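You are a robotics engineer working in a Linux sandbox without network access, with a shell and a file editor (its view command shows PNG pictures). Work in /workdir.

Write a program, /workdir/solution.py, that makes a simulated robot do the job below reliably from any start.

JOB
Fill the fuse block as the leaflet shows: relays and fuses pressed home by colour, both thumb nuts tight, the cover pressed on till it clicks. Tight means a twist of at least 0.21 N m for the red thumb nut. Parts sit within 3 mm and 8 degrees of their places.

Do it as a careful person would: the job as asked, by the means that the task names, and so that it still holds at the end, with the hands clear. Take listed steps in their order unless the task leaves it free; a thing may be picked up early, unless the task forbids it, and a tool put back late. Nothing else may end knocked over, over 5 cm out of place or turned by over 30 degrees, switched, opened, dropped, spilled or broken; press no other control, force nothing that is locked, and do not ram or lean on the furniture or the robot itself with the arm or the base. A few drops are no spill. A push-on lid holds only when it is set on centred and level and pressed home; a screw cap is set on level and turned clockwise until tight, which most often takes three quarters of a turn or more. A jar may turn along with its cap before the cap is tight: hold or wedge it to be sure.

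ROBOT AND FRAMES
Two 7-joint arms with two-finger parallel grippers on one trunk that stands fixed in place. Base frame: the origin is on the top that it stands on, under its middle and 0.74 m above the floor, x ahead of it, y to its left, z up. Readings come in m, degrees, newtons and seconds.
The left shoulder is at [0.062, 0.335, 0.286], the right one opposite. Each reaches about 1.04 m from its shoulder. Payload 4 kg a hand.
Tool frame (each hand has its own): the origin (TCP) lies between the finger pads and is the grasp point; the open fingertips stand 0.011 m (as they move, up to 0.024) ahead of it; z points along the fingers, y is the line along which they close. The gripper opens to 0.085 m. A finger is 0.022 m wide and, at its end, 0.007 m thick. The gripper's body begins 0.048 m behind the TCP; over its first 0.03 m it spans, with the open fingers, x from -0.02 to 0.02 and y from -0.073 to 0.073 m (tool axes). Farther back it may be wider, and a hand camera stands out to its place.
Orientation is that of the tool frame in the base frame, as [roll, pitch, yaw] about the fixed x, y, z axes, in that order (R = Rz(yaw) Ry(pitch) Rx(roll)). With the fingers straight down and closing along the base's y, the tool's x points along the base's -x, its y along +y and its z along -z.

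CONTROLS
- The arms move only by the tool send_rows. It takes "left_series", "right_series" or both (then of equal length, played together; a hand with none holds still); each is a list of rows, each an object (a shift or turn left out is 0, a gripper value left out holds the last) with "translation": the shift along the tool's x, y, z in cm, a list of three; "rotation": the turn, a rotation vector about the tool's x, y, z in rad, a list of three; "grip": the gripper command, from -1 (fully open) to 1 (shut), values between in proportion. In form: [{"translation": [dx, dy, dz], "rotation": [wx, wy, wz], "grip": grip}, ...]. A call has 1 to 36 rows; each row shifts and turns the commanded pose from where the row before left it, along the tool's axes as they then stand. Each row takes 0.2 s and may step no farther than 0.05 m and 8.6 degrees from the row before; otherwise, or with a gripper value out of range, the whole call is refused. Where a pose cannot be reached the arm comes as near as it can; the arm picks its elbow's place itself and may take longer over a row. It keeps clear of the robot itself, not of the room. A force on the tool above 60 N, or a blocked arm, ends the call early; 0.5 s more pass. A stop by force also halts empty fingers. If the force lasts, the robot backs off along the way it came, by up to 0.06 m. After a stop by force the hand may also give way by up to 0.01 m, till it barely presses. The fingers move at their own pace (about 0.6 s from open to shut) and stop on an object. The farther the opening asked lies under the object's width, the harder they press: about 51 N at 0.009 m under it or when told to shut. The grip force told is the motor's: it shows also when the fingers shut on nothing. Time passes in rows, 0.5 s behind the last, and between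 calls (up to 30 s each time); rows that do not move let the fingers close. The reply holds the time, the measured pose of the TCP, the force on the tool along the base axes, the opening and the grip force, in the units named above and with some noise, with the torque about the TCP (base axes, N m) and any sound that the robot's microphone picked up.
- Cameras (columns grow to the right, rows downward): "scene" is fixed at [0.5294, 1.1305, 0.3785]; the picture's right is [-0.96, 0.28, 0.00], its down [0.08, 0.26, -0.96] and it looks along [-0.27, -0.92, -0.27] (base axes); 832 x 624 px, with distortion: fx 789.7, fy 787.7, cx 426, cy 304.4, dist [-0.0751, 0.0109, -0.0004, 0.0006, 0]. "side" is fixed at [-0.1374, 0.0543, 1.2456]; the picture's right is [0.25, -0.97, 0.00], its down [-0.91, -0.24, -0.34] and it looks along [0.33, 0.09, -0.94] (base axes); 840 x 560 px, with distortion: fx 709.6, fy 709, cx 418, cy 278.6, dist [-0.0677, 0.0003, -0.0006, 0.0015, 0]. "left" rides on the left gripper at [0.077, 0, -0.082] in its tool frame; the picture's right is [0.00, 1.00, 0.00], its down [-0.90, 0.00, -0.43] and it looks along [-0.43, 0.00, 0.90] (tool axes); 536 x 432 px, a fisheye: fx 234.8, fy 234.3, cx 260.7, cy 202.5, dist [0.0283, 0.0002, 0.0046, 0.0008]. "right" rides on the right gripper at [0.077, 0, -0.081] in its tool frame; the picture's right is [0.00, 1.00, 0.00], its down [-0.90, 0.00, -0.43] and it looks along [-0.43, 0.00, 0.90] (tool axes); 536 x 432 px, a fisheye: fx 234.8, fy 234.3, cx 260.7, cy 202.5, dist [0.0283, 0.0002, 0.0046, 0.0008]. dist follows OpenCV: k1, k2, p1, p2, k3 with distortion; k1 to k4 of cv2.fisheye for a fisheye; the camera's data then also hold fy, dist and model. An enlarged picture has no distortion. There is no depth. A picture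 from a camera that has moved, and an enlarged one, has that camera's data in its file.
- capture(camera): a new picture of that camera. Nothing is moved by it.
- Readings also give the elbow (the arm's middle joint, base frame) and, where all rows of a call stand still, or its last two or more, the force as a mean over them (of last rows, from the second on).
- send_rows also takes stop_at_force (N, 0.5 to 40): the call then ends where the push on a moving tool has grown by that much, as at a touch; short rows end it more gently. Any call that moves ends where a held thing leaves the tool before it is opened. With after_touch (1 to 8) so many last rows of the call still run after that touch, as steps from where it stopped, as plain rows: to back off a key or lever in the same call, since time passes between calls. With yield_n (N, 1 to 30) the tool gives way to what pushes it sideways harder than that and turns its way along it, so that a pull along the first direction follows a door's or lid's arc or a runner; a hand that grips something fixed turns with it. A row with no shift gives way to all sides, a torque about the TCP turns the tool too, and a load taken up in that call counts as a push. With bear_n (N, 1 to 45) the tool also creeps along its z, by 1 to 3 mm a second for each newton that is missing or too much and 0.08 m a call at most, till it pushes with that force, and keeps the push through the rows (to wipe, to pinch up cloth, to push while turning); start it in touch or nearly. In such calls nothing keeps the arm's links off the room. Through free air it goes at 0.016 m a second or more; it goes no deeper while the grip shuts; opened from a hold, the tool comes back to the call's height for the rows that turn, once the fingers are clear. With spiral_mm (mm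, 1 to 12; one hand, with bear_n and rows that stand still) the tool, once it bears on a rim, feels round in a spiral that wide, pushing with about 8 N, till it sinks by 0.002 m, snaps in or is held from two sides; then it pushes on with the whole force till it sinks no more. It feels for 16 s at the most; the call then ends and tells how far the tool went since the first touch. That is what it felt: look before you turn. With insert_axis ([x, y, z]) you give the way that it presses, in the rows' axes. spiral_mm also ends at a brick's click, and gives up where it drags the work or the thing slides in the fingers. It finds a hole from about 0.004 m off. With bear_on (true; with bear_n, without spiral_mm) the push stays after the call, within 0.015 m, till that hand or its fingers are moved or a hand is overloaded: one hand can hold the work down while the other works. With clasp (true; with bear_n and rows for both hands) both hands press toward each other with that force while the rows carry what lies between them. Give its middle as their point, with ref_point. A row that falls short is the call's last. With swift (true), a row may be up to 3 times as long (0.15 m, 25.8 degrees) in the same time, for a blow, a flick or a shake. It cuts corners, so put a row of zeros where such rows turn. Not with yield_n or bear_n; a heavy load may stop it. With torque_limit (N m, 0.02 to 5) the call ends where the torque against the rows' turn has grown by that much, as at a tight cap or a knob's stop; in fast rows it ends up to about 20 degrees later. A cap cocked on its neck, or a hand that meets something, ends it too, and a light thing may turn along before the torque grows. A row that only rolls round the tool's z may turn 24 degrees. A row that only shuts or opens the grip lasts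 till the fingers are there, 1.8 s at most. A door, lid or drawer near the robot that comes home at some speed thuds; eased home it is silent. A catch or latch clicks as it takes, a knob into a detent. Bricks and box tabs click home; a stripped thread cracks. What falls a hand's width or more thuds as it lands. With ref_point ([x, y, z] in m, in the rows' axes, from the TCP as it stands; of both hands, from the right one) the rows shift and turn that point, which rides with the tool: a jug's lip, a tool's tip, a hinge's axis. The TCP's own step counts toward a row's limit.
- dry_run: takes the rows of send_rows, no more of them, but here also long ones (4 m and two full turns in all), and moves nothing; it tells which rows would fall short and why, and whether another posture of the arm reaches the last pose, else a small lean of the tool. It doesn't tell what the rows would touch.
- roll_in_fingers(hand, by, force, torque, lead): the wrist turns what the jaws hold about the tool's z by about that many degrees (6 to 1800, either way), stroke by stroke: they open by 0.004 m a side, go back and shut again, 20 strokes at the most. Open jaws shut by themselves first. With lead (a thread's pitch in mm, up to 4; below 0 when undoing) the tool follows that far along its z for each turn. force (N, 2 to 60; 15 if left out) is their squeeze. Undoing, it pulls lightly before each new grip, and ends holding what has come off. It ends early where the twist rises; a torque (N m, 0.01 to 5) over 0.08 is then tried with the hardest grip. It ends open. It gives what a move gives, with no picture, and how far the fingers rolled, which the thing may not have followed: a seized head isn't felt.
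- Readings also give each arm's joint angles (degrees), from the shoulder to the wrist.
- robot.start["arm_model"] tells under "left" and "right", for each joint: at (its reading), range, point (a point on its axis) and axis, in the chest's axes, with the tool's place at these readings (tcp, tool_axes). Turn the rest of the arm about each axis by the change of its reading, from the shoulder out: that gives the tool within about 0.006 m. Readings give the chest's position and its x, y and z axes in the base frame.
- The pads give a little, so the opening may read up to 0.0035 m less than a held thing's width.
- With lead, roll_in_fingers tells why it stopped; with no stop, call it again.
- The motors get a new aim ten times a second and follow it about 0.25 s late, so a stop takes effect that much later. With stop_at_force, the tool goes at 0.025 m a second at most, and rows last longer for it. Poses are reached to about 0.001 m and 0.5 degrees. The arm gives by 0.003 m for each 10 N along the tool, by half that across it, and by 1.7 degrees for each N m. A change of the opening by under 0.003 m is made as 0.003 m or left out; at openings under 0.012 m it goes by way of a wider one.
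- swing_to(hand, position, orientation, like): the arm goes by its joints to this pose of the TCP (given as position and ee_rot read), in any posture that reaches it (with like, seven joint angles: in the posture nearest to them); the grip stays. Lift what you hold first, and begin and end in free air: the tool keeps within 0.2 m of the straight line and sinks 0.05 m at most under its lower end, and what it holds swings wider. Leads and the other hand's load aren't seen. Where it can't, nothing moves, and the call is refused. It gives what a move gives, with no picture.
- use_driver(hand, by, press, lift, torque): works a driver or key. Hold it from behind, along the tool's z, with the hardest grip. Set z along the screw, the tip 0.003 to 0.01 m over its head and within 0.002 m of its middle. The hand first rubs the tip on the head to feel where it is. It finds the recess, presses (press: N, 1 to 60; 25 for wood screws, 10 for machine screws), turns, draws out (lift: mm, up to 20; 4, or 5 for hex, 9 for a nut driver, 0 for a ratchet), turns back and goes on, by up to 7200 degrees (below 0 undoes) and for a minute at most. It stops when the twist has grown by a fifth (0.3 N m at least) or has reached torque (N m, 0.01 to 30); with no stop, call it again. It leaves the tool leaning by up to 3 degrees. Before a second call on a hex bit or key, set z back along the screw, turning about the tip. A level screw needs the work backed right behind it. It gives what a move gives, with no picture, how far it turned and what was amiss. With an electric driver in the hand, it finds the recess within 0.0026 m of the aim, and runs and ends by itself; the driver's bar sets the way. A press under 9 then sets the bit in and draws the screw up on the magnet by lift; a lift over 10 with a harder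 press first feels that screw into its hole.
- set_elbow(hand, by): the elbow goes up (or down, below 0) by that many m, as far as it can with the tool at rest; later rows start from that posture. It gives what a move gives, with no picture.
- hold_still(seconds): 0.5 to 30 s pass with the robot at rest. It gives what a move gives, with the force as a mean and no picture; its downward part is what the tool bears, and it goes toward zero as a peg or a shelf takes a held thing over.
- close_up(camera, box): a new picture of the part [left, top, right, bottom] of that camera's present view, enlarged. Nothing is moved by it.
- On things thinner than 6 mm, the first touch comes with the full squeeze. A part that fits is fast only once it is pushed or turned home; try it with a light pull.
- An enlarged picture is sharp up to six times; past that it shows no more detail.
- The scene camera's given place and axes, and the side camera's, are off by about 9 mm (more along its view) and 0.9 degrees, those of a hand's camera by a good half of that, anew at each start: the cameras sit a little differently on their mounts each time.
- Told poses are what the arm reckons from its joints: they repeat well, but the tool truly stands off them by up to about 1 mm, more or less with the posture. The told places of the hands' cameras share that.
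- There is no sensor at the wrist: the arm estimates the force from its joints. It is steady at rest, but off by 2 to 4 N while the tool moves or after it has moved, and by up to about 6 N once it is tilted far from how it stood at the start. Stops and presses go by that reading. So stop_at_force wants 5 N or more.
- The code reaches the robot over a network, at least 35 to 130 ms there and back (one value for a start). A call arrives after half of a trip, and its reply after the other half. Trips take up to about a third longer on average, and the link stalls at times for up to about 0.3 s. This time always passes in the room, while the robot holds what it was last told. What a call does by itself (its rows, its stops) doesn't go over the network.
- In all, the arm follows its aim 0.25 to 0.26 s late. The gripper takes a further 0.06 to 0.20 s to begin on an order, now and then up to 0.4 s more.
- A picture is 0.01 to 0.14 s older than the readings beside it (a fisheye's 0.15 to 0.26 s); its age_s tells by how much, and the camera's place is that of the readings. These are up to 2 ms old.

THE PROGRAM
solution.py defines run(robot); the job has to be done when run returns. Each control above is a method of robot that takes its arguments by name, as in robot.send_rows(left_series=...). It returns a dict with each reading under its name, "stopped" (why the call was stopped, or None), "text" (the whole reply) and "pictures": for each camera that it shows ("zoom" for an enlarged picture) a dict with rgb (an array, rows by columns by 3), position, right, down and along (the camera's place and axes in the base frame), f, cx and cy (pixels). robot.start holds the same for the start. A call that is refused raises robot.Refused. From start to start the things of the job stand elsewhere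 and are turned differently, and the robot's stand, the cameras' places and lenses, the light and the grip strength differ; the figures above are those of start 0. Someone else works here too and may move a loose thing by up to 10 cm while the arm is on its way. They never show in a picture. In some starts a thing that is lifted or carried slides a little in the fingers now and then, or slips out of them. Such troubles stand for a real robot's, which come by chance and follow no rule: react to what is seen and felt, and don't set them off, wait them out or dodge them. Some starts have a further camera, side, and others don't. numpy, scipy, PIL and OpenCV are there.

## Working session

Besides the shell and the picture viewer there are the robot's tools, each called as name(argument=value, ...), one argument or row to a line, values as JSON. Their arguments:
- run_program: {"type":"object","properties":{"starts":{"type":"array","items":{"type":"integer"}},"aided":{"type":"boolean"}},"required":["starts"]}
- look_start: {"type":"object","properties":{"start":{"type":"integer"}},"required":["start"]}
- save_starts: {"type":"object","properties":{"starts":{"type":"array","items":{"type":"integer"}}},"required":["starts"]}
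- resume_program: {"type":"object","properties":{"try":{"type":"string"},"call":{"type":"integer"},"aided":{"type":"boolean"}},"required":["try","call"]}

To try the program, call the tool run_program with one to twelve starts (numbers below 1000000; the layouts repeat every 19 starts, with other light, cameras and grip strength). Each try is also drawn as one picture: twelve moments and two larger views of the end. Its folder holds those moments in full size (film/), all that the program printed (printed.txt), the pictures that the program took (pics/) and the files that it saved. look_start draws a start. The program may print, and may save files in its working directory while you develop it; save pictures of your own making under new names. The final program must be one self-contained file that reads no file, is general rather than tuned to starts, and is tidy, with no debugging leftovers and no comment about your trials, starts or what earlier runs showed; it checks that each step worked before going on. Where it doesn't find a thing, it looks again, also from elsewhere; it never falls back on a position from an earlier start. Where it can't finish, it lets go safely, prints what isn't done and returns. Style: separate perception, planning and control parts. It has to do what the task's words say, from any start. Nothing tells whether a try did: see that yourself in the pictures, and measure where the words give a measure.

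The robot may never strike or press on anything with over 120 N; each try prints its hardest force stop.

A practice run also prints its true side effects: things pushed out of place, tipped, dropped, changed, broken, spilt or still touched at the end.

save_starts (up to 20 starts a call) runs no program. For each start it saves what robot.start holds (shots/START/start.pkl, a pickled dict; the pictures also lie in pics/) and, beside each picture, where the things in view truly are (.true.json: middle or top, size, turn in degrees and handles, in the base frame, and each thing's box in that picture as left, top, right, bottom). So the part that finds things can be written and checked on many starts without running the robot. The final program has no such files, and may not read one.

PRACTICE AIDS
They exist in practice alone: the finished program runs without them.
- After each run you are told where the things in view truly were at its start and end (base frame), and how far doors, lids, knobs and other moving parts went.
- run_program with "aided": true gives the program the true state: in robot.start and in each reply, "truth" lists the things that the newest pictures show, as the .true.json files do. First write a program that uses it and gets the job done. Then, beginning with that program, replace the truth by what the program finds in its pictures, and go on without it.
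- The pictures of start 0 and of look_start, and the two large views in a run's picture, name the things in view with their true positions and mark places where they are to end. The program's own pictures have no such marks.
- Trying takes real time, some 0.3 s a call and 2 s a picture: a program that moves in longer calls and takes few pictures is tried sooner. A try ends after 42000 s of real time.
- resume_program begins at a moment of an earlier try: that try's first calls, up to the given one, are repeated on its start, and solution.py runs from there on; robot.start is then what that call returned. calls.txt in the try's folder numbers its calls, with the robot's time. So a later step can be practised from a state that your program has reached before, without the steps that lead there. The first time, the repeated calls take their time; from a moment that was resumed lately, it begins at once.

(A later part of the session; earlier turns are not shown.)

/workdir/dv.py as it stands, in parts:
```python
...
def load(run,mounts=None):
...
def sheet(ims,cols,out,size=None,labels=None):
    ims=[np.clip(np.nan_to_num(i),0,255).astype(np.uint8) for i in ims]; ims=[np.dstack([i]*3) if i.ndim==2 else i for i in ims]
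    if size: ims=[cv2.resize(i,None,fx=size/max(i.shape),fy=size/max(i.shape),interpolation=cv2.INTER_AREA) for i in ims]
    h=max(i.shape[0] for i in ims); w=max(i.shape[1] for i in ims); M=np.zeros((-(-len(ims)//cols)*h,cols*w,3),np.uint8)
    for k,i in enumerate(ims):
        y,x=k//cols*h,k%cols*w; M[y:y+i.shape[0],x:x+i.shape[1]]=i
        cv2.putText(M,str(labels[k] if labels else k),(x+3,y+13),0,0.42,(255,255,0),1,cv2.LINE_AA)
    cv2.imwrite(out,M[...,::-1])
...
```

```bash
cd /workdir && cat src/38_parts.py src/39_scene.py src/40_kin.py src/42_route.py
```

```text
# ======================================================================================
# Perception: the small parts
# ======================================================================================

# For each colour: its range of hues and its least saturation.
HUES = {'red': (-15, 13, 0.3), 'orange': (13, 33, 0.4), 'beige': (33, 45, 0.18), 'yellow': (45, 66, 0.33),
        'green': (108, 149, 0.36), 'teal': (149, 180, 0.33), 'blue': (200, 245, 0.25)}
NEUTRAL = ('black', 'grey')


class Palette:
    """Where a close view shows each colour."""

    def __init__(self, view, per_mm):
        self.view, self.per_mm = view, per_mm
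        self.image = cv2.GaussianBlur(view.colours, (0, 0), max(0.8, 0.35 * per_mm))
        hue, saturation, self.value = np.moveaxis(cv2.cvtColor(self.image, cv2.COLOR_RGB2HSV), -1, 0)
        self.masks = {name: ((hue - low) % 360 < high - low) & (saturation > least) & (self.value > 55)
                      for name, (low, high, least) in HUES.items()}
        for name, mask in self.masks.items():
            solid = cv2.morphologyEx(np.uint8(mask), cv2.MORPH_OPEN, round_kernel(0.3 * per_mm))
            self.masks[name] = cv2.morphologyEx(solid, cv2.MORPH_CLOSE, round_kernel(1.5 * per_mm)) > 0
        self.masks.update(dict.fromkeys(NEUTRAL, saturation * self.value < 0.1 * self.value + 5))
        self.plain = cv2.morphologyEx(self.image, cv2.MORPH_OPEN, round_kernel(2.6 * per_mm))    # without lettering
        bench = self.value[greenness(self.image) > 0.06]
        self.bench_value = (np.median(bench) if len(bench) > 0.1 * self.value.size
                            else np.percentile(self.value, 75) / 1.7)

    def blob_centre(self, colour, taken):
        """The middle of the thickest spot of a colour, or None."""
        mask = np.uint8(self.masks[colour] & ~taken)
        depth = cv2.distanceTransform(mask, cv2.DIST_L2, 3)
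        if depth.max() < 1.7 * self.per_mm:
            return None
        peak = np.unravel_index(depth.argmax(), depth.shape)
        labels = cv2.connectedComponents(np.uint8(depth > 0.8 * self.per_mm))[1]
        pixels, centre = np.argwhere(labels == labels[peak]), np.array(peak)
        for _ in range(3):
            centre = pixels[np.linalg.norm(pixels - centre, axis=1) < 19 * self.per_mm].mean(0)
        return centre[::-1], labels == labels[peak]

    def plain_faces(self, taken):
        """The middles of colourless, even patches of about a relay's size."""
        plain = cv2.GaussianBlur(np.log(self.plain + 30), (0, 0), 0.5 * self.per_mm)
        steps = cv2.morphologyEx(plain, cv2.MORPH_GRADIENT, round_kernel(0.7 * self.per_mm)).max(2)
        depth = cv2.distanceTransform(np.uint8((steps < 0.07) & self.masks['grey'] & ~taken), cv2.DIST_L2, 5)
        peaks = (depth == cv2.dilate(depth, round_kernel(9 * self.per_mm))) & (np.abs(depth / self.per_mm - 12) < 5.5)
        return cv2.connectedComponentsWithStats(cv2.dilate(np.uint8(peaks), round_kernel(3 * self.per_mm)))[3][1:]

    def silhouette(self, part):
        """A window round a part's body, and the masks of its inside and its surroundings there."""
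        mask = np.uint8(self.view.cover(solids_of([part.body], 'body')))
        left, top, width, height = cv2.boundingRect(mask)
        margin = int(4 * self.per_mm)
        window = np.s_[max(top - margin, 0):top + height + margin, max(left - margin, 0):left + width + margin]
        inward, outward = (cv2.distanceTransform(m, cv2.DIST_L2, 3) / self.per_mm for m in (mask[window], 1 - mask[window]))
        return window, inward > 0.9, (outward > 1.2) & (outward < 3)

    def fill(self, part, ignored):
        """The share of a part's outline that has its colour, less that of the ground around it."""
        window, inside, around = self.silhouette(part)
        inside, plain = inside & ~ignored[window], self.plain[window]
        if not inside.any():
            return 0.0
        fitting = alike = self.masks[part.colour][window] & ~ignored[window]
        if part.colour in NEUTRAL:
            tone = np.percentile(plain[inside], 65, 0)
            fitting = fitting & (plain.max(2) < 1.25 * tone.max() + 10)
            alike = fitting & (np.abs(plain - tone).max(2) < 0.04 * tone.max() + 2)
        return fitting[inside].mean() - alike[around].mean()

    def lightness(self, part):
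        window, inside, _ = self.silhouette(part)
        return np.percentile(self.value[window][inside], 35) / self.bench_value


def stripe_turned(part, view):
    """A relay's pose, turned about its axis so that its stripe is where the view shows it; or None."""
    length, width, offset = RELAY_STRIPE
    spots = np.array([(x, offset + y, 25) for x in np.linspace(-0.45, 0.45, 15) * length
                      for y in (-0.2 * width, 0.2 * width)]) * MM
    if unit(view.eye - part.middle) @ part.pose[:3, 2] < 0.35:
        return None
    poses = [part.pose @ turn('z', angle) for angle in (0, 90, 180, 270)]
    whiteness = [np.percentile(pick_pixels(view.rgb, view.project(carry(pose, spots))).min(1), 25) for pose in poses]
    second, first = np.argsort(whiteness)[-2:]
    return poses[first] if whiteness[first] > whiteness[second] + 12 else None


class PartFinder:
    """Finds the parts that one close view shows, apart from those that are known already."""
    RESTING = (4, 4, 0.7, 2.5, 2.5, 10)     # how far a guess may be off, in mm and degrees
    PROPPED = (5, 5, 6, 20, 20, 15)

    def __init__(self, view, scene, known, kinds=LOOSE_KINDS):
        self.view, self.scene, self.kinds = view, scene, kinds
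        self.palette = Palette(view, view.scale(view.on_level(view.size / 2, 0.02)) * MM)
        self.blockers = [(BLOCK, scene.block), (TRAY, scene.tray), *(part.body for part in known)]
        self.covers = [part for part in known if part.kind is COVER]
        small = [part.body for part in known if part.kind is not COVER]
        self.taken = (view.cover(solids_of(small + view.hands + [(STUDS, scene.block)]), 1.2 * self.palette.per_mm)
                      | view.cover(solids_of(scene.fixtures), -6 * self.palette.per_mm))

    def search(self, thorough=False):
        found = []
        for colour in HUES:
            tried = np.zeros_like(self.taken)
            for _ in range(8):
                spot = self.palette.blob_centre(colour, self.taken | tried)
                if spot is None:
                    break
                part = self.explain(spot[0], colour, 0.5)
                if part:
                    found.append(part)
                else:
                    tried |= cv2.dilate(np.uint8(spot[1]), round_kernel(self.palette.per_mm)) > 0
        dull = [(TRUNK, UPRIGHT), *(part.body for part in self.covers)] + [(BLOCK, self.scene.block)] * (not thorough)
        tray = self.view.cover(solids_of([(TRAY, self.scene.tray)]))
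        pale = tray & (self.palette.plain.max(2) > 0.87 * np.median(self.palette.value[tray])) if tray.any() else tray
        for pixel in self.palette.plain_faces(self.taken | pale | self.view.cover(solids_of(dull))):
            part = None if self.taken[int(pixel[1]), int(pixel[0])] else self.explain(pixel, 'grey', 1.0)
            if part:
                part.colour = NEUTRAL[int(self.palette.lightness(part) > 0.8)]
                found.append(part)
        return found

    def ground(self, pixel, above):
        """The height of what a thing lies on, if a point that far above it is seen at the pixel."""
        tops = [(COVER.shape.solids[1], cover.pose) for cover in self.covers]
        for solid, pose in (*tops, (BLOCK.solids[0], self.scene.block), (TRAY.solids[0], self.scene.tray)):
            top = solid.rings[1]
            x, y, _ = carry(invert(pose), self.view.on_level(pixel, top[0, 2] + above))
            if top[0, 0] < x < top[2, 0] and top[0, 1] < y < top[2, 1]:
                return top[0, 2]
        return 0.0

    def guesses(self, pixel, colour, share):
        """Each way to lie of each kind of that colour, slid onto the picture's edges."""
        for kind in self.kinds:
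            for attitude in kind.attitudes if colour in kind.colours else ():
                above = 2 * share * carry(attitude, kind.shape.middle)[2]
                ground = self.ground(pixel, above)
                x, y, _ = self.view.on_level(pixel, ground + above)
                if kind is MAIN and np.hypot(*carry(self.scene.tray, TRAY_HOLDER)[:2] - [x, y]) < 12 * MM:
                    ground = TRAY_HOLDER[2]
                upright_on_pins = attitude[2, 2] > 0.9 and kind in SOCKETS
                if not upright_on_pins or abs(ground - TRAY_TOP) < MM:
                    sunk = [(TRAY, self.scene.tray)] if upright_on_pins else []
                    pose, gain = slide_onto_edges(kind.shape, shift(x, y, ground) @ attitude, self.view, 5 * MM, sunk)
                    yield gain, Part(kind, colour, pose)

    def explain(self, pixel, colour, share):
        """The part that best explains a spot which lies at that share of its height, or None."""
        guesses = [part for gain, part in sorted(self.guesses(pixel, colour, share), key=lambda g: -g[0]) if gain > 0]
        guesses = [part for part in guesses[:40] if self.palette.fill(part, self.taken) > 0.35]
        groups = {}
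        for part in guesses:
            groups.setdefault((part.kind, round(part.pose[2, 2])), []).append(part)
        shortlist = [part for (_, up), group in groups.items() for part in group[:1 if up else 3]]
        results = [self.judge(part, self.RESTING) for part in shortlist]
        if results and max(results, key=lambda r: r[0])[1].quality < 0.72:
            results += [self.judge(part, self.PROPPED, 0.85) for part in shortlist]
        results = [(score, part) for score, part in results if score > 0]
        if not results:
            return None
        part = max(results, key=lambda r: r[0])[1]
        if part.kind is RELAY and part.pose[2, 2] > 0.7:
            part.pose = first_of(stripe_turned(part, self.view), part.pose)
        self.taken |= self.view.cover(solids_of([part.body]), 1.2 * self.palette.per_mm)
        self.blockers.append(part.body)
        return part

    def judge(self, guess, spread, trust=1.0):
        shape, views = guess.kind.shape, [self.view]
        pose = fit_pose(shape, guess.pose, views, spread, self.blockers, reaches=(2, 1.5, 1, 0.6))
        match = agreement(shape, pose, views, self.blockers)
        part = Part(guess.kind, guess.colour, pose, match.rim, views)
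        fill = self.palette.fill(part, self.taken)
        whole = self.view.holds(self.view.project(carry(pose, shape.body_corners))).all()
        sound = whole and match.rim > 0.55 and match.in_sight > 0.5 and fill > 0.6
        if pose[2, 2] < -0.7 and part.kind is not NUT or abs(pose[2, 0]) > 0.7 and part.kind in (MAXI, BLADE):
            trust *= 0.6    # it would hardly come to rest like that
        return trust * match.gain * fill * sound, part


def first_of(*poses):
    return next(pose for pose in poses if pose is not None)
@dataclass
class Scene:
    """What is known to be where."""
    fixtures: list                                  # the robot's own feet, the leaflet and clutter
    block: np.ndarray = None
    tray: np.ndarray = None
    loose: list = field(default_factory=list)       # the cover too
    fitted: dict = field(default_factory=dict)      # parts by their seats
    bench: Overhead = None

    def bodies(self, without=None):
        large = [(shape, pose) for shape, pose in ((BLOCK, self.block), (TRAY, self.tray)) if pose is not None]
        return self.fixtures + large + [part.body for part in (*self.loose, *self.fitted.values())
                                        if part is not without]
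# ======================================================================================
# Planning: the arms' postures
# ======================================================================================

class Chain:
    """One arm as a chain of seven joint axes. Joint angles are in degrees."""

    def __init__(self, model, chest):
        self.at = np.array(model['at'])
        self.low, self.high = np.array(model['range']).T
        self.points = carry(chest, model['point'])
        self.axes = unit(np.array(model['axis']) @ chest[:3, :3].T)
        tool_axes = Rotation.from_matrix(np.array(model['tool_axes']).T).as_matrix()
        self.tool = chest @ frame(model['tcp'], tool_axes)
        self.crosses = [np.cross(np.eye(3), axis) for axis in self.axes]
        self.stretched, points, axes = self.forward(np.zeros(7))
        self.signs = np.sign(axes[range(7), [2, 1, 2, 1, 2, 1, 2]])
        self.shoulder = np.r_[points[0, :2], points[1, 2]]
        self.links = np.diff([*points[1::2, 2], self.stretched[2, 3]])

    def forward(self, joints):
        """The tool's pose, and a point and the axis of each joint."""
        axes_now, origin = np.eye(3), np.zeros(3)
        points, axes = np.empty((7, 3)), np.empty((7, 3))
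        for i, angle in enumerate(np.radians(joints - self.at)):
            cross = self.crosses[i]
            points[i], axes[i] = axes_now @ self.points[i] + origin, axes_now @ self.axes[i]
            axes_now = axes_now @ (np.eye(3) + np.sin(angle) * cross
                                   + (1 - np.cos(angle)) * cross @ cross)
            origin = points[i] - axes_now @ self.points[i]
        return frame(origin, axes_now) @ self.tool, points, axes

    def rough_postures(self, pose, swivel):
        """The postures of an arm without side offsets, for a given third joint angle."""
        upper, fore, hand = self.links
        wrist = pose[:3, 3] - pose[:3, 2] * hand - self.shoulder
        bend = (wrist @ wrist - upper ** 2 - fore ** 2) / (2 * upper * fore)
        if abs(bend) > 1:
            return []
        elbow = np.arccos(bend)
        a, b, c = carry(turn('z', swivel), [fore * np.sin(elbow), 0, upper + fore * bend])
        if abs(wrist[2]) > np.hypot(a, c):
            return []
        lift = np.arccos(wrist[2] / np.hypot(a, c)) - np.arctan2(a, c)
        pan = np.arctan2(wrist[1], wrist[0]) - np.arctan2(b, a * np.cos(lift) + c * np.sin(lift))
        pan, lift, elbow = np.degrees([pan, lift, elbow])
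        forearm = turn('z', pan) @ turn('y', lift) @ turn('z', swivel) @ turn('y', elbow)
        rest = forearm[:3, :3].T @ pose[:3, :3] @ self.stretched[:3, :3].T
        roll, pitch, spin = np.degrees([np.arctan2(rest[1, 2], rest[0, 2]),
                                        np.arccos(np.clip(rest[2, 2], -1, 1)),
                                        np.arctan2(rest[2, 1], -rest[2, 0])])
        return [(np.array([pan, lift, swivel, elbow, *wrist_joints]) * self.signs + 180) % 360 - 180
                for wrist_joints in ((roll, pitch, spin), (roll + 180, -pitch, spin + 180))]

    def polish(self, joints, pose):
        """The nearby posture that reaches the pose exactly, or None."""
        for _ in range(6):
            now, points, axes = self.forward(joints)
            error = np.r_[pose[:3, 3] - now[:3, 3], now[:3, :3] @ rotation_of(invert(now) @ pose)]
            if np.abs(error).max() < 3e-4:
                return joints
            jacobian = np.vstack([np.cross(axes, now[:3, 3] - points).T, axes.T])
            joints = joints + np.degrees(
                jacobian.T @ np.linalg.solve(jacobian @ jacobian.T + 1e-5 * np.eye(6), error))
        return None

    def strain(self, joints):
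        """How awkward a posture is: near a joint's end, near a singularity or twisted."""
        room = np.minimum(joints - self.low, self.high - joints)
        if room.min() < 3:
            return np.inf
        return (np.sum(np.maximum(0, 16 - room) ** 2) / 20 + abs(joints[2]) / 12
                + max(0, 25 - abs(joints[5])) / 5 + max(0, 30 - joints[3]) / 5
                + 4 * (joints[5] < 0))

    def posture(self, pose):
        """The easiest posture for a tool pose and its strain; (None, inf) out of reach."""
        found = []
        for swivels in ((0,), (-20, 20, -40, 40, -60, 60)):
            found += [q for swivel in swivels for q in self.rough_postures(pose, swivel)]
            found.sort(key=self.strain)
            if not found or self.strain(found[0]) < 2:
                break
        joints = self.polish(found[0], pose) if found else None
        if joints is None or self.strain(joints) == np.inf:
            return None, np.inf
        return joints, self.strain(joints)

    def spine(self, joints):
        """Points along the arm from its shoulder to its gripper."""
        tool, points, _ = self.forward(joints)
        corners = [*points[1::2], carry(tool, [0, 0, -0.14])]
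        return np.vstack([np.linspace(a, b, 9) for a, b in zip(corners, corners[1:])])
# ======================================================================================
# Planning: room to move, routes and places to look from
# ======================================================================================

def room(moving, bodies, enough=0.03):
    """The least distance from some bodies to others, but no more than enough."""
    least = enough
    for pair in itertools.product(moving, bodies):
        (first, first_pose), (second, second_pose) = pair
        apart = np.linalg.norm(carry(first_pose, first.middle) - carry(second_pose, second.middle))
        if apart > first.radius + second.radius + least:
            continue
        for (shape, pose), (other, other_pose) in (pair, pair[::-1]):
            points = carry(invert(other_pose) @ pose, shape.skeleton)
            near = np.all((points > other.bounds[0] - least) & (points < other.bounds[1] + least), 1)
            if near.any():
                least = min(least, other.distances(points[near]).min())
    return least


def lowest(bodies):
    return min(carry(pose, shape.corners)[:, 2].min() for shape, pose in bodies)


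def tipped(heading, lean):
    """The turn that tips fingers which point down towards a heading."""
    return turn('z', heading) @ turn('y', -lean) @ turn('z', -heading)


@dataclass
class Stance:
    """A tool pose with the posture that one arm takes for it."""
    arm: 'Arm'
    pose: np.ndarray
    joints: np.ndarray
    strain: float

    @property
    def travel(self):
        return np.abs(self.joints - self.arm.joints).max()


def stance(arm, pose):
    joints, strain = arm.chain.posture(pose)
    return None if joints is None else Stance(arm, pose, joints, strain)


def arms_apart(first, first_joints, second, second_joints):
    """The least distance between the middle lines of two arms, up to their wrists."""
    a, b = first.chain.spine(first_joints), second.chain.spine(second_joints)
    return np.linalg.norm(a[:, None] - b, axis=2).min()


class Router:
    """Finds ways for one arm between the things, and places from which it sees them."""
    MARGIN = 22 * MM

    def __init__(self, scene):
        self.scene = scene

    def room_at(self, arm, pose, joints, heed_partner=True):
        bodies, partner = self.scene.bodies(), arm.partner
        least = lowest(arm.bodies(pose))
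        if heed_partner:
            bodies = bodies + partner.bodies(partner.pose)
            least = min(least, arms_apart(arm, joints, partner, partner.joints) - 0.1)
        return min(least, room(arm.bodies(pose), bodies))

    def route(self, goal):
        """The stances through which an arm swings to its goal, or None."""
        arm = goal.arm
        start = Stance(arm, arm.pose, arm.joints, 0)
        margin = min(self.MARGIN, *(0.7 * self.room_at(arm, end.pose, end.joints) for end in (start, goal)))
        if self.room_at(arm, goal.pose, goal.joints) < 2 * MM:
            return None

        def raised(end, height):
            return stance(arm, shift(z=max(height - end.pose[2, 3], 0.03)) @ end.pose)

        def detours():
            yield []
            halfway = between(start.pose, goal.pose, 0.5)
            for height in (0.22, 0.34):
                yield [raised(Stance(arm, halfway, None, 0), height)]
                yield [raised(start, height)]
                yield [raised(goal, height)]
                yield [raised(start, height), raised(goal, height)]
            above = stance(arm, downward([0.4, 0.3 * arm.outward, 0.36], heading_of(goal.pose)))
            yield [above]
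            yield [raised(start, 0.34), above, raised(goal, 0.34)]

        for detour in detours():
            stops = [start, *detour, goal]
            if all(stops) and all(self.room_at(arm, arm.chain.forward(joints)[0], joints) >= margin
                                  for a, b in zip(stops, stops[1:]) for joints in steps(a.joints, b.joints, 3)):
                return [leg for a, b in zip(stops, stops[1:]) for leg in self.legs(a, b)]
        return None

    @staticmethod
    def legs(start, end):
        """Split a swing until the tool stays near the straight line in each piece."""
        chain = end.arm.chain
        joints = (start.joints + end.joints) / 2
        middle = Stance(end.arm, chain.forward(joints)[0], joints, 0)
        ends = np.array([start.pose[:3, 3], end.pose[:3, 3]])
        if np.linalg.norm(middle.pose[:3, 3] - ends.mean(0)) < 0.12 and middle.pose[2, 3] > ends[:, 2].min() - 0.03:
            return [end]
        return Router.legs(start, middle) + Router.legs(middle, end)

    def viewpoints(self, arms, target, distance, cost=lambda pose, sight: 0.0):
        """Stances from which a camera sees the target from that far, the handiest first."""
        options = []
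        for arm, yaw, lean, slant in itertools.product(arms, range(0, 360, 30), (0, 18, -18, 36), (20, 0)):
            away = target - arm.chain.shoulder
            pose = tipped(np.degrees(np.arctan2(away[1], away[0])), lean) @ downward((0, 0, 0), yaw)
            sight = (pose @ turn('y', -slant))[:3, 2]
            pose[:3, 3] = target - distance * sight - carry(pose, NOMINAL_MOUNT[:3, 3])
            option = stance(arm, pose)
            if option:
                total = option.strain + option.travel / 40 + 8 * (1 + sight[2]) + cost(pose, sight)
                options.append((total, len(options), option))
        for _, _, option in sorted(options):
            eye = carry(option.pose, NOMINAL_MOUNT[:3, 3])
            if (lowest(option.arm.bodies(option.pose)) > 0.09
                    and self.room_at(option.arm, option.pose, option.joints, False) >= self.MARGIN
                    and not hidden(target[None] + 0.02 * UP, eye, self.scene.fixtures).any()):
                yield option


def steps(start, end, stride):
    """Evenly spaced postures after start, up to end."""
    return np.linspace(start, end, int(np.abs(end - start).max() // stride) + 2)[1:]
```

```bash
cd /workdir && cat src/60_control.py src/70_survey.py dev/rec.py dev/t_data.py dev/det.py dv.py build.py py
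```

```text
# ======================================================================================
# Control: one arm with its gripper and camera
# ======================================================================================

class Link:
    """The robot and its newest readings."""

    def __init__(self, robot):
        self.robot = robot
        self.reading = robot.start

    def act(self, control, **arguments):
        try:
            self.reading = getattr(self.robot, control)(**arguments)
        except self.robot.Refused as refusal:
            raise Setback(f'{control} was refused: {refusal}') from None
        return self.reading


class Arm:
    """One arm. It keeps track of the pose that it was last told, from which rows count."""
    WIDE_OPEN = 0.085

    def __init__(self, link, side):
        start = link.robot.start
        chest = frame(start['chest position'], np.array(start['chest axes']).T)
        self.link, self.side, self.partner = link, side, None
        self.outward = 1 if side == 'left' else -1
        self.chain = Chain(start['arm_model'][side], chest)
        self.aim = self.pose
        self.mount, self.gains = NOMINAL_MOUNT, np.ones(3)
        self.load = None        # the part in the fingers, with its pose in the tool's frame

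    def read(self, name):
        return self.link.reading[f'{self.side}_{name}']

    @property
    def pose(self):
        axes = Rotation.from_euler('xyz', self.read('ee_rot'), degrees=True).as_matrix()
        return frame(self.read('position'), axes)

    @property
    def joints(self):
        return np.array(self.read('joint angles'))

    @property
    def opening(self):
        return self.read('opening')

    def bodies(self, pose):
        """The hand and what it holds, with the tool at a pose."""
        held = [(self.load.kind.shape, pose @ self.load.pose)] if self.load else []
        return [(hand_shape(self.opening), pose), *held]

    def rows_for(self, poses):
        moves = [invert(a) @ b for a, b in zip([self.aim] + poses, poses)]
        return [{'translation': (move[:3, 3] * 100).tolist(),
                 'rotation': rotation_of(move).tolist()} for move in moves]

    def follow(self, poses, opening=None, **options):
        """Send the tool through the poses; returns why it was stopped, or None."""
        for first in range(0, len(poses), 36):
            batch = poses[first:first + 36]
            rows = self.rows_for(batch)
            if opening is not None:
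                rows[0]['grip'] = float(np.clip(1 - 2 * opening / self.WIDE_OPEN, -1, 1))
            stopped = self.link.act('send_rows', **{f'{self.side}_series': rows}, **options)['stopped']
            distance, angle = gap_between(batch[-1], self.pose)
            astray = stopped or 'bear_n' in options or distance > 4 * MM or angle > 2
            self.aim = self.pose if astray else batch[-1]
            if stopped:
                return stopped
        return None

    def slide(self, goal, stride=0.04, rest=0, **options):
        return self.follow(straight(self.aim, goal, stride) + [goal] * rest, **options)

    def grip(self, opening):
        self.follow([self.aim], opening)

    def settle(self):
        """Stand still until a picture no longer lags behind the readings."""
        self.follow([self.aim] * 2)

    def swing(self, goal):
        angles = Rotation.from_matrix(goal.pose[:3, :3]).as_euler('xyz', degrees=True)
        stopped = self.link.act('swing_to', hand=self.side, position=goal.pose[:3, 3].tolist(),
                                orientation=angles.tolist(), like=goal.joints.tolist())['stopped']
        self.aim = self.pose if stopped else goal.pose
        if stopped:
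            raise Setback(f'the {self.side} arm was stopped: {stopped}')

    def view_of(self, picture):
        view = View(picture, self.pose, self.mount, self.opening, self.gains)
        view.hands.append((hand_shape(self.partner.opening), self.partner.pose))
        return view

    def wide_view(self):
        return self.view_of(self.link.robot.capture(camera=self.side)['pictures'][self.side])

    def close_view(self, target, width):
        """An enlarged picture, about that wide at the target."""
        whole = self.view_of(self.link.robot.start['pictures'][self.side])
        half = max(whole.focal[0] * np.arctan(width / 2 / np.linalg.norm(target - whole.eye)), 24)
        middle = np.clip(whole.project(target), half, whole.size - 1 - half)
        window = np.r_[middle - half, middle + half].round().astype(int).tolist()
        return self.view_of(self.link.robot.close_up(camera=self.side, box=window)['pictures']['zoom'])
# ======================================================================================
# Control: moving about and looking
# ======================================================================================

class Mover:
    """Takes the arms to their stances, and the idle one out of the way."""

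    def __init__(self, arms, scene):
        self.arms, self.router = arms, Router(scene)

    @staticmethod
    def home(arm):
        return stance(arm, downward([0.3, 0.66 * arm.outward, 0.36], 30 * arm.outward))

    def go(self, goal):
        arm, partner = goal.arm, goal.arm.partner
        if gap_between(arm.aim, goal.pose) < (0.1 * MM, 0) and goal.travel < 5:
            return
        route = self.router.route(goal)
        if route is None or len(route) > 2:
            self.park(partner)
            route = self.router.route(goal)
        if route is None:
            raise Setback(f'the {arm.side} arm finds no free way')
        for leg in route:
            arm.swing(leg)

    def park(self, arm):
        home = self.home(arm)
        if home.travel > 10:
            for leg in self.router.route(home) or []:
                arm.swing(leg)

    def look(self, target, distance, width, arms=None, **wishes):
        """A close view of the target by one of the arms whose hands are empty."""
        arms = arms or [arm for arm in self.arms if not arm.load]
        for option in itertools.islice(self.router.viewpoints(arms, target, distance, **wishes), 4):
            try:
                self.go(option)
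            except Setback:
                continue
            option.arm.settle()
            return option.arm.close_view(target, width)
        raise Setback(f'no camera gets a view of {np.round(target, 2)}')
import pickle as _pk
_REC=[]; TAG=['']
_view_of=Arm.view_of
def _rec_view_of(self,pic):
    v=_view_of(self,pic)
    if pic is not self.link.robot.start['pictures'][self.side]:
        meta={k:x for k,x in pic.items() if k!='rgb'}
        v.number=len(_REC)
        _REC.append(dict(tag=TAG[0],meta=meta,png=cv2.imencode('.png',pic['rgb'])[1],tool=self.pose,opening=self.opening,side=self.side,joints=self.joints,t=self.link.reading['t'],
            partner=(self.partner.opening,self.partner.pose),load=None if self.load is None else (self.load.kind.name,self.load.colour,self.load.pose)))
    return v
Arm.view_of=_rec_view_of
def save_rec(**more): _pk.dump(dict(views=_REC,**more),open('rec.pkl','wb'))
def other_roll(views):
    def cost(pose, sight):
        return sum(12*max(0,1-gap_between(pose,v.tool)[1]/80) for v in views)
    return cost
def run(robot):
    link=Link(robot); L=Arm(link,'left'); R=Arm(link,'right'); L.partner,R.partner=R,L
    scene=Scene([(TRUNK,np.eye(4))]+[(ARM_BASE,shift(*a.chain.shoulder[:2])) for a in (L,R)])
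    mover=Mover([L,R],scene); out={}
    try:
        for a in (R,L): a.swing(stance(a,downward([0.36,0.6*a.outward,0.42],0)))
        W=[]; TAG[0]='wide'
        for a in (R,L):
            for y in (0.6,0.36,0.12):
                mover.go(stance(a,downward([0.35,y*a.outward,0.42],0))); a.settle(); v=a.wide_view(); v.arm=a; W.append(v)
        for a in (L,R):
            a.gains=white_balance([v for v in W if v.arm is a])
            for v in W:
                if v.arm is a: v.gains=a.gains
        B=spot_block(W); print('block',[(p[:2,3].round(3),round(s,2)) for p,s in B]); scene.block=B[0][0]
        scene.tray=spot_tray(W,scene.bodies())[0][0]
        leaf=spot_leaflet(W,scene.bodies())[0][0]; scene.fixtures.append((LEAFLET,leaf))
        cov=spot_cover(W,scene.bodies())[0][0]; scene.loose.append(Part(COVER,'black',cov))
        scene.fixtures+=spot_clutter(W,scene.bodies())
        out.update(tray=scene.tray,leaf=leaf,cover=cov,mounts={},blocks={})
        for a in (L,R):
            S=[]; TAG[0]='cal'
            for k in range(4):
                v=mover.look(carry(scene.block,[0,-0.045,0.045]),0.22,0.27,[a],cost=other_roll([s[0] for s in S]))
                i,px=match_slots(v,scene.block,0.03,7)
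                if len(i)>=12:
                    S.append((v,i,px)); a.mount,blk,err=calibrate(S,scene.block)
                    m=invert(NOMINAL_MOUNT)@a.mount
                    print(a.side,'t %.0f'%link.reading['t'],len(i),'err %.2f'%(err/MM),(m[:3,3]/MM).round(1),np.degrees(rotation_of(m)).round(2),(blk[:2,3]/MM).round(1),'%.2f'%heading_of(blk))
                else: print(a.side,'few',len(i))
            scene.block=blk; out['mounts'][a.side]=a.mount; out['blocks'][a.side]=blk
            mover.park(a)
        TAG[0]='leaf'; mover.look(carry(leaf,[0.085,0.03,0.04]),0.25,0.2)
        TAG[0]='cover'; mover.look(carry(cov,[0,0,0.06]),0.3,0.36)
        TAG[0]='tray'; mover.look(carry(scene.tray,[0,0,0.02]),0.3,0.33)
        o=Overhead(W,0); mid=(scene.block[:2,3]+scene.tray[:2,3])/2
        TAG[0]='tile'
        for j,dy in enumerate((-0.38,-0.19,0,0.19,0.38)):
            for x in (0.05,0.24,0.43,0.62)[::1 if j%2 else -1]:
                y=mid[1]+dy
                if x>0.6 and dy>0: continue
                try: mover.look(np.array([x,y,0.01]),0.35,0.26)
                except Setback as e: print(e)
        print('t',link.reading['t'])
    finally:
        save_rec(**out)
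from dv import *
import sys,time,os
from multiprocessing import Pool
def scene_of(V,d):
    sc=Scene([(TRUNK,np.eye(4)),(ARM_BASE,shift(0.062,0.335)),(ARM_BASE,shift(0.062,-0.335)),(LEAFLET,d['leaf'])],block=d['blocks']['left'])
    tv=[v for v in V if v.tag=='tray']; sc.tray=fit_pose(TRAY,d['tray'],tv,(10,10,0.5,0.2,0.2,4),reaches=(10,6,3,2,1))
    cv=[v for v in V if v.tag=='cover']; c=fit_pose(COVER.shape,d['cover'],cv,(10,10,0.5,0.2,0.2,5),reaches=(10,6,3,2,1))
    sc.loose=[Part(COVER,'black',c,agreement(COVER.shape,c,cv).rim,cv)]
    sc.fixtures+=spot_clutter([v for v in V if v.tag=='wide'],sc.bodies())
    return sc
def job(run):
    cv2.setNumThreads(1)
    V,d=load(run); sc=scene_of(V,d); t0=time.time(); out=[]; ims=[]
    for v in V:
        if v.tag in('tray','tile'):
            for p in PartFinder(v,sc,sc.loose).search(): sc.loose.append(p)
    T=truth(int(run.split('start')[1])); used=set(); worst=0
    for p in sc.loose[1:]:
        c=carry(p.pose,(p.kind.shape.bounds[0]+p.kind.shape.bounds[1])/2)
        i=int(np.argmin([np.linalg.norm(c-t['centre']) for t in T])); e=np.linalg.norm(c-T[i]['centre'])/MM
        ok=e<4 and (p.colour in T[i]['name'] or p.kind is MAIN) and p.kind.name.split()[0] in T[i]['name']
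        if ok: used.add(i); worst=max(worst,e)
        tilt=np.degrees(np.arccos(p.pose[2,2]))
        if not ok or p.quality<0.62 or (p.kind is NUT and p.quality<0.8) or min(tilt,abs(tilt-90))>6:
            v=p.views[0]; u=v.project(p.middle); up=200/(0.06*v.scale(p.middle)); im=draw(v,[p.body],up=up)
            ims.append((cv2.getRectSubPix(im,(200,200),tuple((u+.5)*up-.5)),f'{run[-2:]} {p.colour} {p.kind.name[:5]} q{p.quality:.2f} t{tilt:.0f}'+('' if ok or p.kind is NUT else f' BAD')))
    miss=[t for i,t in enumerate(T) if i not in used]
    for t in miss:
        v=min([v for v in V if v.tag=='tile'],key=lambda v:np.abs(v.project(np.array(t['centre']))-268).max()); u=v.project(np.array(t['centre']))
        ims.append((cv2.resize(cv2.getRectSubPix(v.rgb,(120,120),tuple(u)),(200,200)),f'{run[-2:]} MISS '+t['name'][:12]))
    for p in sc.loose: p.views=[]
    os.makedirs('scenes',exist_ok=True)
    pickle.dump(dict(block=sc.block,tray=sc.tray,leaf=d['leaf'],clutter=sc.fixtures[4:],parts=[(p.kind.name,p.colour,p.pose) for p in sc.loose]),open(f'scenes/{int(run.split("start")[1])%19}.pkl','wb'))
    print(run[-2:],'n',len(sc.loose)-1,'miss',len(miss),'worst %.1f'%worst,'cover q %.2f'%sc.loose[0].quality,'%.0fs'%(time.time()-t0),flush=True)
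    return ims
if __name__=='__main__':
    runs=sys.argv[1:] or [r[5:] for r in sorted(glob.glob('runs/01[23]*'))]
    with Pool(2) as P: R=sum(P.map(job,runs,1),[])
    if R: sheet([r[0] for r in R[:50]],10,'v/a.png',labels=[r[1] for r in R])
import pickle,glob,json,numpy as np,cv2
from lib import *
np.set_printoptions(precision=2,suppress=True,linewidth=170)
def load(run,mounts=None):
    d=pickle.load(open(sorted(glob.glob(f'runs/{run}/rec.pkl'))[-1],'rb')); out=[]
    mounts=mounts or d.get('mounts') or {}
    for r in d['views']:
        v=View(dict(r['meta'],rgb=cv2.imdecode(r['png'],1)),r['tool'],mounts.get(r['side'],NOMINAL_MOUNT),r['opening']); v.tag=r['tag']; v.side=r['side']; v.load=r.get('load'); v.t=r.get('t'); out.append(v)
        if 'partner' in r: v.hands.append((hand_shape(r['partner'][0]),r['partner'][1]))
    for side in('left','right'):
        W=[v for v in out if v.side==side and v.tag=='wide']
        g=d.get('gains',{}).get(side, white_balance(W) if W else np.ones(3))
        for v in out:
            if v.side==side: v.gains=g
    return out,d
def sheet(ims,cols,out,size=None,labels=None):
    ims=[np.clip(np.nan_to_num(i),0,255).astype(np.uint8) for i in ims]; ims=[np.dstack([i]*3) if i.ndim==2 else i for i in ims]
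    if size: ims=[cv2.resize(i,None,fx=size/max(i.shape),fy=size/max(i.shape),interpolation=cv2.INTER_AREA) for i in ims]
    h=max(i.shape[0] for i in ims); w=max(i.shape[1] for i in ims); M=np.zeros((-(-len(ims)//cols)*h,cols*w,3),np.uint8)
    for k,i in enumerate(ims):
        y,x=k//cols*h,k%cols*w; M[y:y+i.shape[0],x:x+i.shape[1]]=i
        cv2.putText(M,str(labels[k] if labels else k),(x+3,y+13),0,0.42,(255,255,0),1,cv2.LINE_AA)
    cv2.imwrite(out,M[...,::-1])
def truth(start):
    th={}
    for f in sorted(glob.glob(f'shots/{start%19}/pics/*.true.json')):
        for t in json.load(open(f))['things']: th[(t['name'],tuple(t['centre']))]=t
    return list(th.values())
def draw(v,bodies,im=None,blockers=(),col=(255,0,255),up=1):
    im=(cv2.resize(v.rgb,None,fx=up,fy=up,interpolation=cv2.INTER_CUBIC) if im is None else im).copy()
    for shape,pose in bodies:
        o=Outline(shape,pose,v,blockers)
        for u,n,r in zip((o.pixels+0.5)*up-0.5,o.normals,o.body_rim):
            t=np.array([-n[1],n[0]])*1.5
            cv2.line(im,tuple(((u-t)*16).astype(int)),tuple(((u+t)*16).astype(int)),col if r else (0,255,255),1,cv2.LINE_AA,4)
    return im
X14=np.load('/workdir/cal14.npy'); M14=NOMINAL_MOUNT@twist(X14[:6]/1000); B14=shift(X14[6]/1000,X14[7]/1000)@turn('z',X14[8])
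def old7(): 
    out=[]
    for n,z,(p,R),w in pickle.load(open('runs/007_start14/views.pkl','rb')):
        v=View(z,frame(p,R),M14,w if np.isscalar(w) else 0.085); v.tag=n; out.append(v)
    return out
import sys,glob
parts=[open(f).read().strip('\n') for f in sorted(glob.glob('/workdir/src/*.py'))]
lib='\n\n\n'.join(parts)+'\n'
open('/workdir/lib.py','w').write(lib)
extra=''.join('\n\n'+open(f).read() for f in sys.argv[1:])
open('/workdir/solution.py','w').write(lib+extra)
compile(lib+extra,'solution.py','exec')
print(len(lib.split('\n')),'lines')
#!/bin/bash
cd /workdir; OMP_NUM_THREADS=1 OPENBLAS_NUM_THREADS=1 PYTHONPATH=$PYTHONPATH:/workdir exec python "$@"
```

View /workdir/start0/pics/000_side.png

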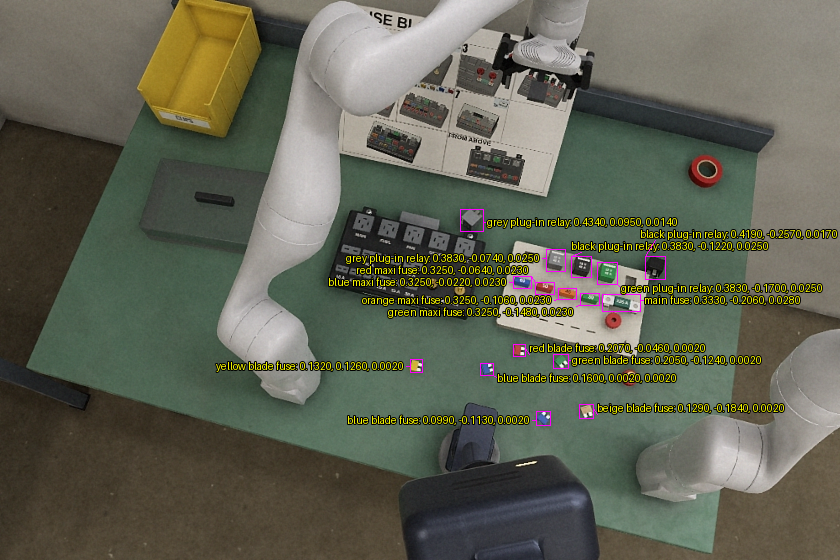

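```bash
cd /workdir && ./py - <<E
from dv import *
ims=[]
for r in ('012_start19','012_start24','012_start22','012_start25'):
    V,d=load(r); ims+=[v.colours for v in V if v.tag=='tray']
sheet(ims,2,'v/a.png')
E
cat dev/t_hand.py
```

```text
import warnings; warnings.simplefilter('ignore')
def tip(w): return 0.0105+np.sqrt(0.0571**2-(w/2-0.0049)**2)-0.043
def err(a,tag,goal=None):
    g=a.aim if goal is None else goal
    print(tag,a.side,'t %.1f'%a.link.reading['t'],'err',np.round((a.pose[:3,3]-g[:3,3])*1000,1),'ang %.2f'%gap_between(a.pose,g)[1],'F',a.read('force'),'w',a.opening,a.read('gripper_force'),'j',np.round(a.joints),a.link.reading['stopped'] or '')
def go(a,goal,opening=None):
    q,c=a.chain.posture(goal)
    poses=thinned(a.aim,a.chain.sweep(a.joints,q)[:-1]+[goal])
    a.follow(poses,opening); err(a,'go',goal)
    if not a.aim_known or np.abs(a.joints-q).max()>25: a.swing(goal,q); err(a,' sw')
def zoom(a,half=60,c=(262,240)):
    a.link.robot.close_up(camera=a.side,box=[c[0]-half,c[1]-half,c[0]+half,c[1]+half])
def run(robot):
    link=Link(robot); L=Arm(link,'left'); R=Arm(link,'right')
    for a in (L,R):
        g=downward([0.33,0.58*a.outward,0.30],45*a.outward); a.swing(g,a.chain.posture(g)[0]); err(a,'home')
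    L.swing(L.aim,L.joints); err(L,'null swing')
    Bk=frame([0.35799,0.23982,0])@turn('z',-90.18)
    for X,Y in((0,0),(21,-95),(95,0),(-30,-95)):
        g=Bk@downward([X*MM,Y*MM,0.10],0)
        go(L,shift(z=0.05)@g); L.slide(g,0.02); err(L,'  down')
        e=L.pose[:3,3]-g[:3,3]
        L.slide(shift(z=0.008)@g); L.slide(g,0.004); err(L,'  again',g); e=L.pose[:3,3]-g[:3,3]
        g2=frame(-e)@g
        L.slide(shift(z=0.008)@g2); L.slide(g2,0.004); err(L,'  corr',g)
        L.slide(shift(z=-0.008)@g2,0.002); err(L,'  lower',shift(z=-0.008)@g)
        L.slide(shift(z=0.05)@g)
    go(L,downward([0.33,0.58,0.25],45))
    def E(t,r): return frame(np.array(t)*MM,Rotation.from_euler('xyz',r,degrees=True).as_matrix())
    for name,P,w,d,h,edge,depth,low in(('blade',E([151.04,62.46,2.4],[88,0,-156.56]),18.2,5.1,12.2,5.5,5.3,0.8),('maxi',E([352.51,82.95,4.27],[88.7,0,-77.04]),28.2,8.9,21.6,12,12,1.0),('relay',E([469.17,-33.51,14.0],[90,0,72.4]),28,28,25,13,16,5)):
        c=carry(P,[0,0,(edge-11)*MM]); yaw=np.degrees(np.arctan2(-P[1,2],-P[0,2]))
        G=downward([c[0],c[1],low*MM+tip(w*MM)],yaw)
        print(name,'yaw',yaw,R.chain.posture(G))
        if R.chain.posture(G)[0] is None: continue
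        go(R,shift(z=0.15)@G,(w+8)*MM); R.slide(shift(z=0.02)@G); R.slide(G,0.005); err(R,'at'); zoom(R)
        R.grip(0); err(R,'shut'); held=invert(R.pose)@P; zoom(R)
        R.slide(shift(z=0.15)@G,0.03,rest=2); err(R,'up'); zoom(R)
        H=downward([0.33,0.05,0.2],-90,-45); go(R,H)
        best=None
        for yaw in (0,180):
            T=R.pose@held@downward([0,0,(h-depth)*MM+tip(d*MM)],yaw); q,cst=L.chain.posture(T); print('taker',yaw,q,cst)
            if best is None or cst<best[0]: best=(cst,T)
        T=best[1]
        go(L,T@shift(z=-0.15),(d+10)*MM); L.slide(T@shift(z=-0.04),rest=2); err(L,'near'); zoom(L,60,(262,200))
        L.slide(T@shift(z=-0.01),0.01); err(L,'nearer');err(R,'    ');  L.slide(T,0.003,rest=2); err(L,'at'); err(R,'  '); print(link.reading['text'][-300:]); zoom(L); zoom(R)
        L.grip(0); err(L,'shut'); err(R,'    '); zoom(L)
        R.grip((w+8)*MM); err(R,'open'); R.slide(R.aim@shift(z=-0.03),0.01,rest=2); zoom(R,60,(262,200)); zoom(L); R.slide(R.aim@shift(z=-0.08))
        go(R,downward([0.33,-0.5,0.25],-45))
        X,Y,Z,pin={'blade':(-56.4,-95.05,43.4,6.4),'maxi':(-63.35,-58.3,49.4,12.6),'relay':(95,0,48,11)}[name]
        S=Bk@downward([X*MM,Y*MM,(Z+h-depth)*MM+tip(d*MM)],0)
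        go(L,shift(z=0.08)@S); L.slide(shift(z=(pin+2)*MM)@S,0.02,rest=2); err(L,'hover'); zoom(L)
        L.follow([L.aim]*10,bear_n=12); err(L,'bear12',S); print(link.reading['text'][-200:])
        L.follow([L.aim]*10,bear_n=35); err(L,'bear35',S); print(link.reading['text'][-200:]); zoom(L)
        L.grip((d+8)*MM); L.slide(shift(z=0.1)@L.aim); go(L,downward([0.33,0.58,0.25],45))
```

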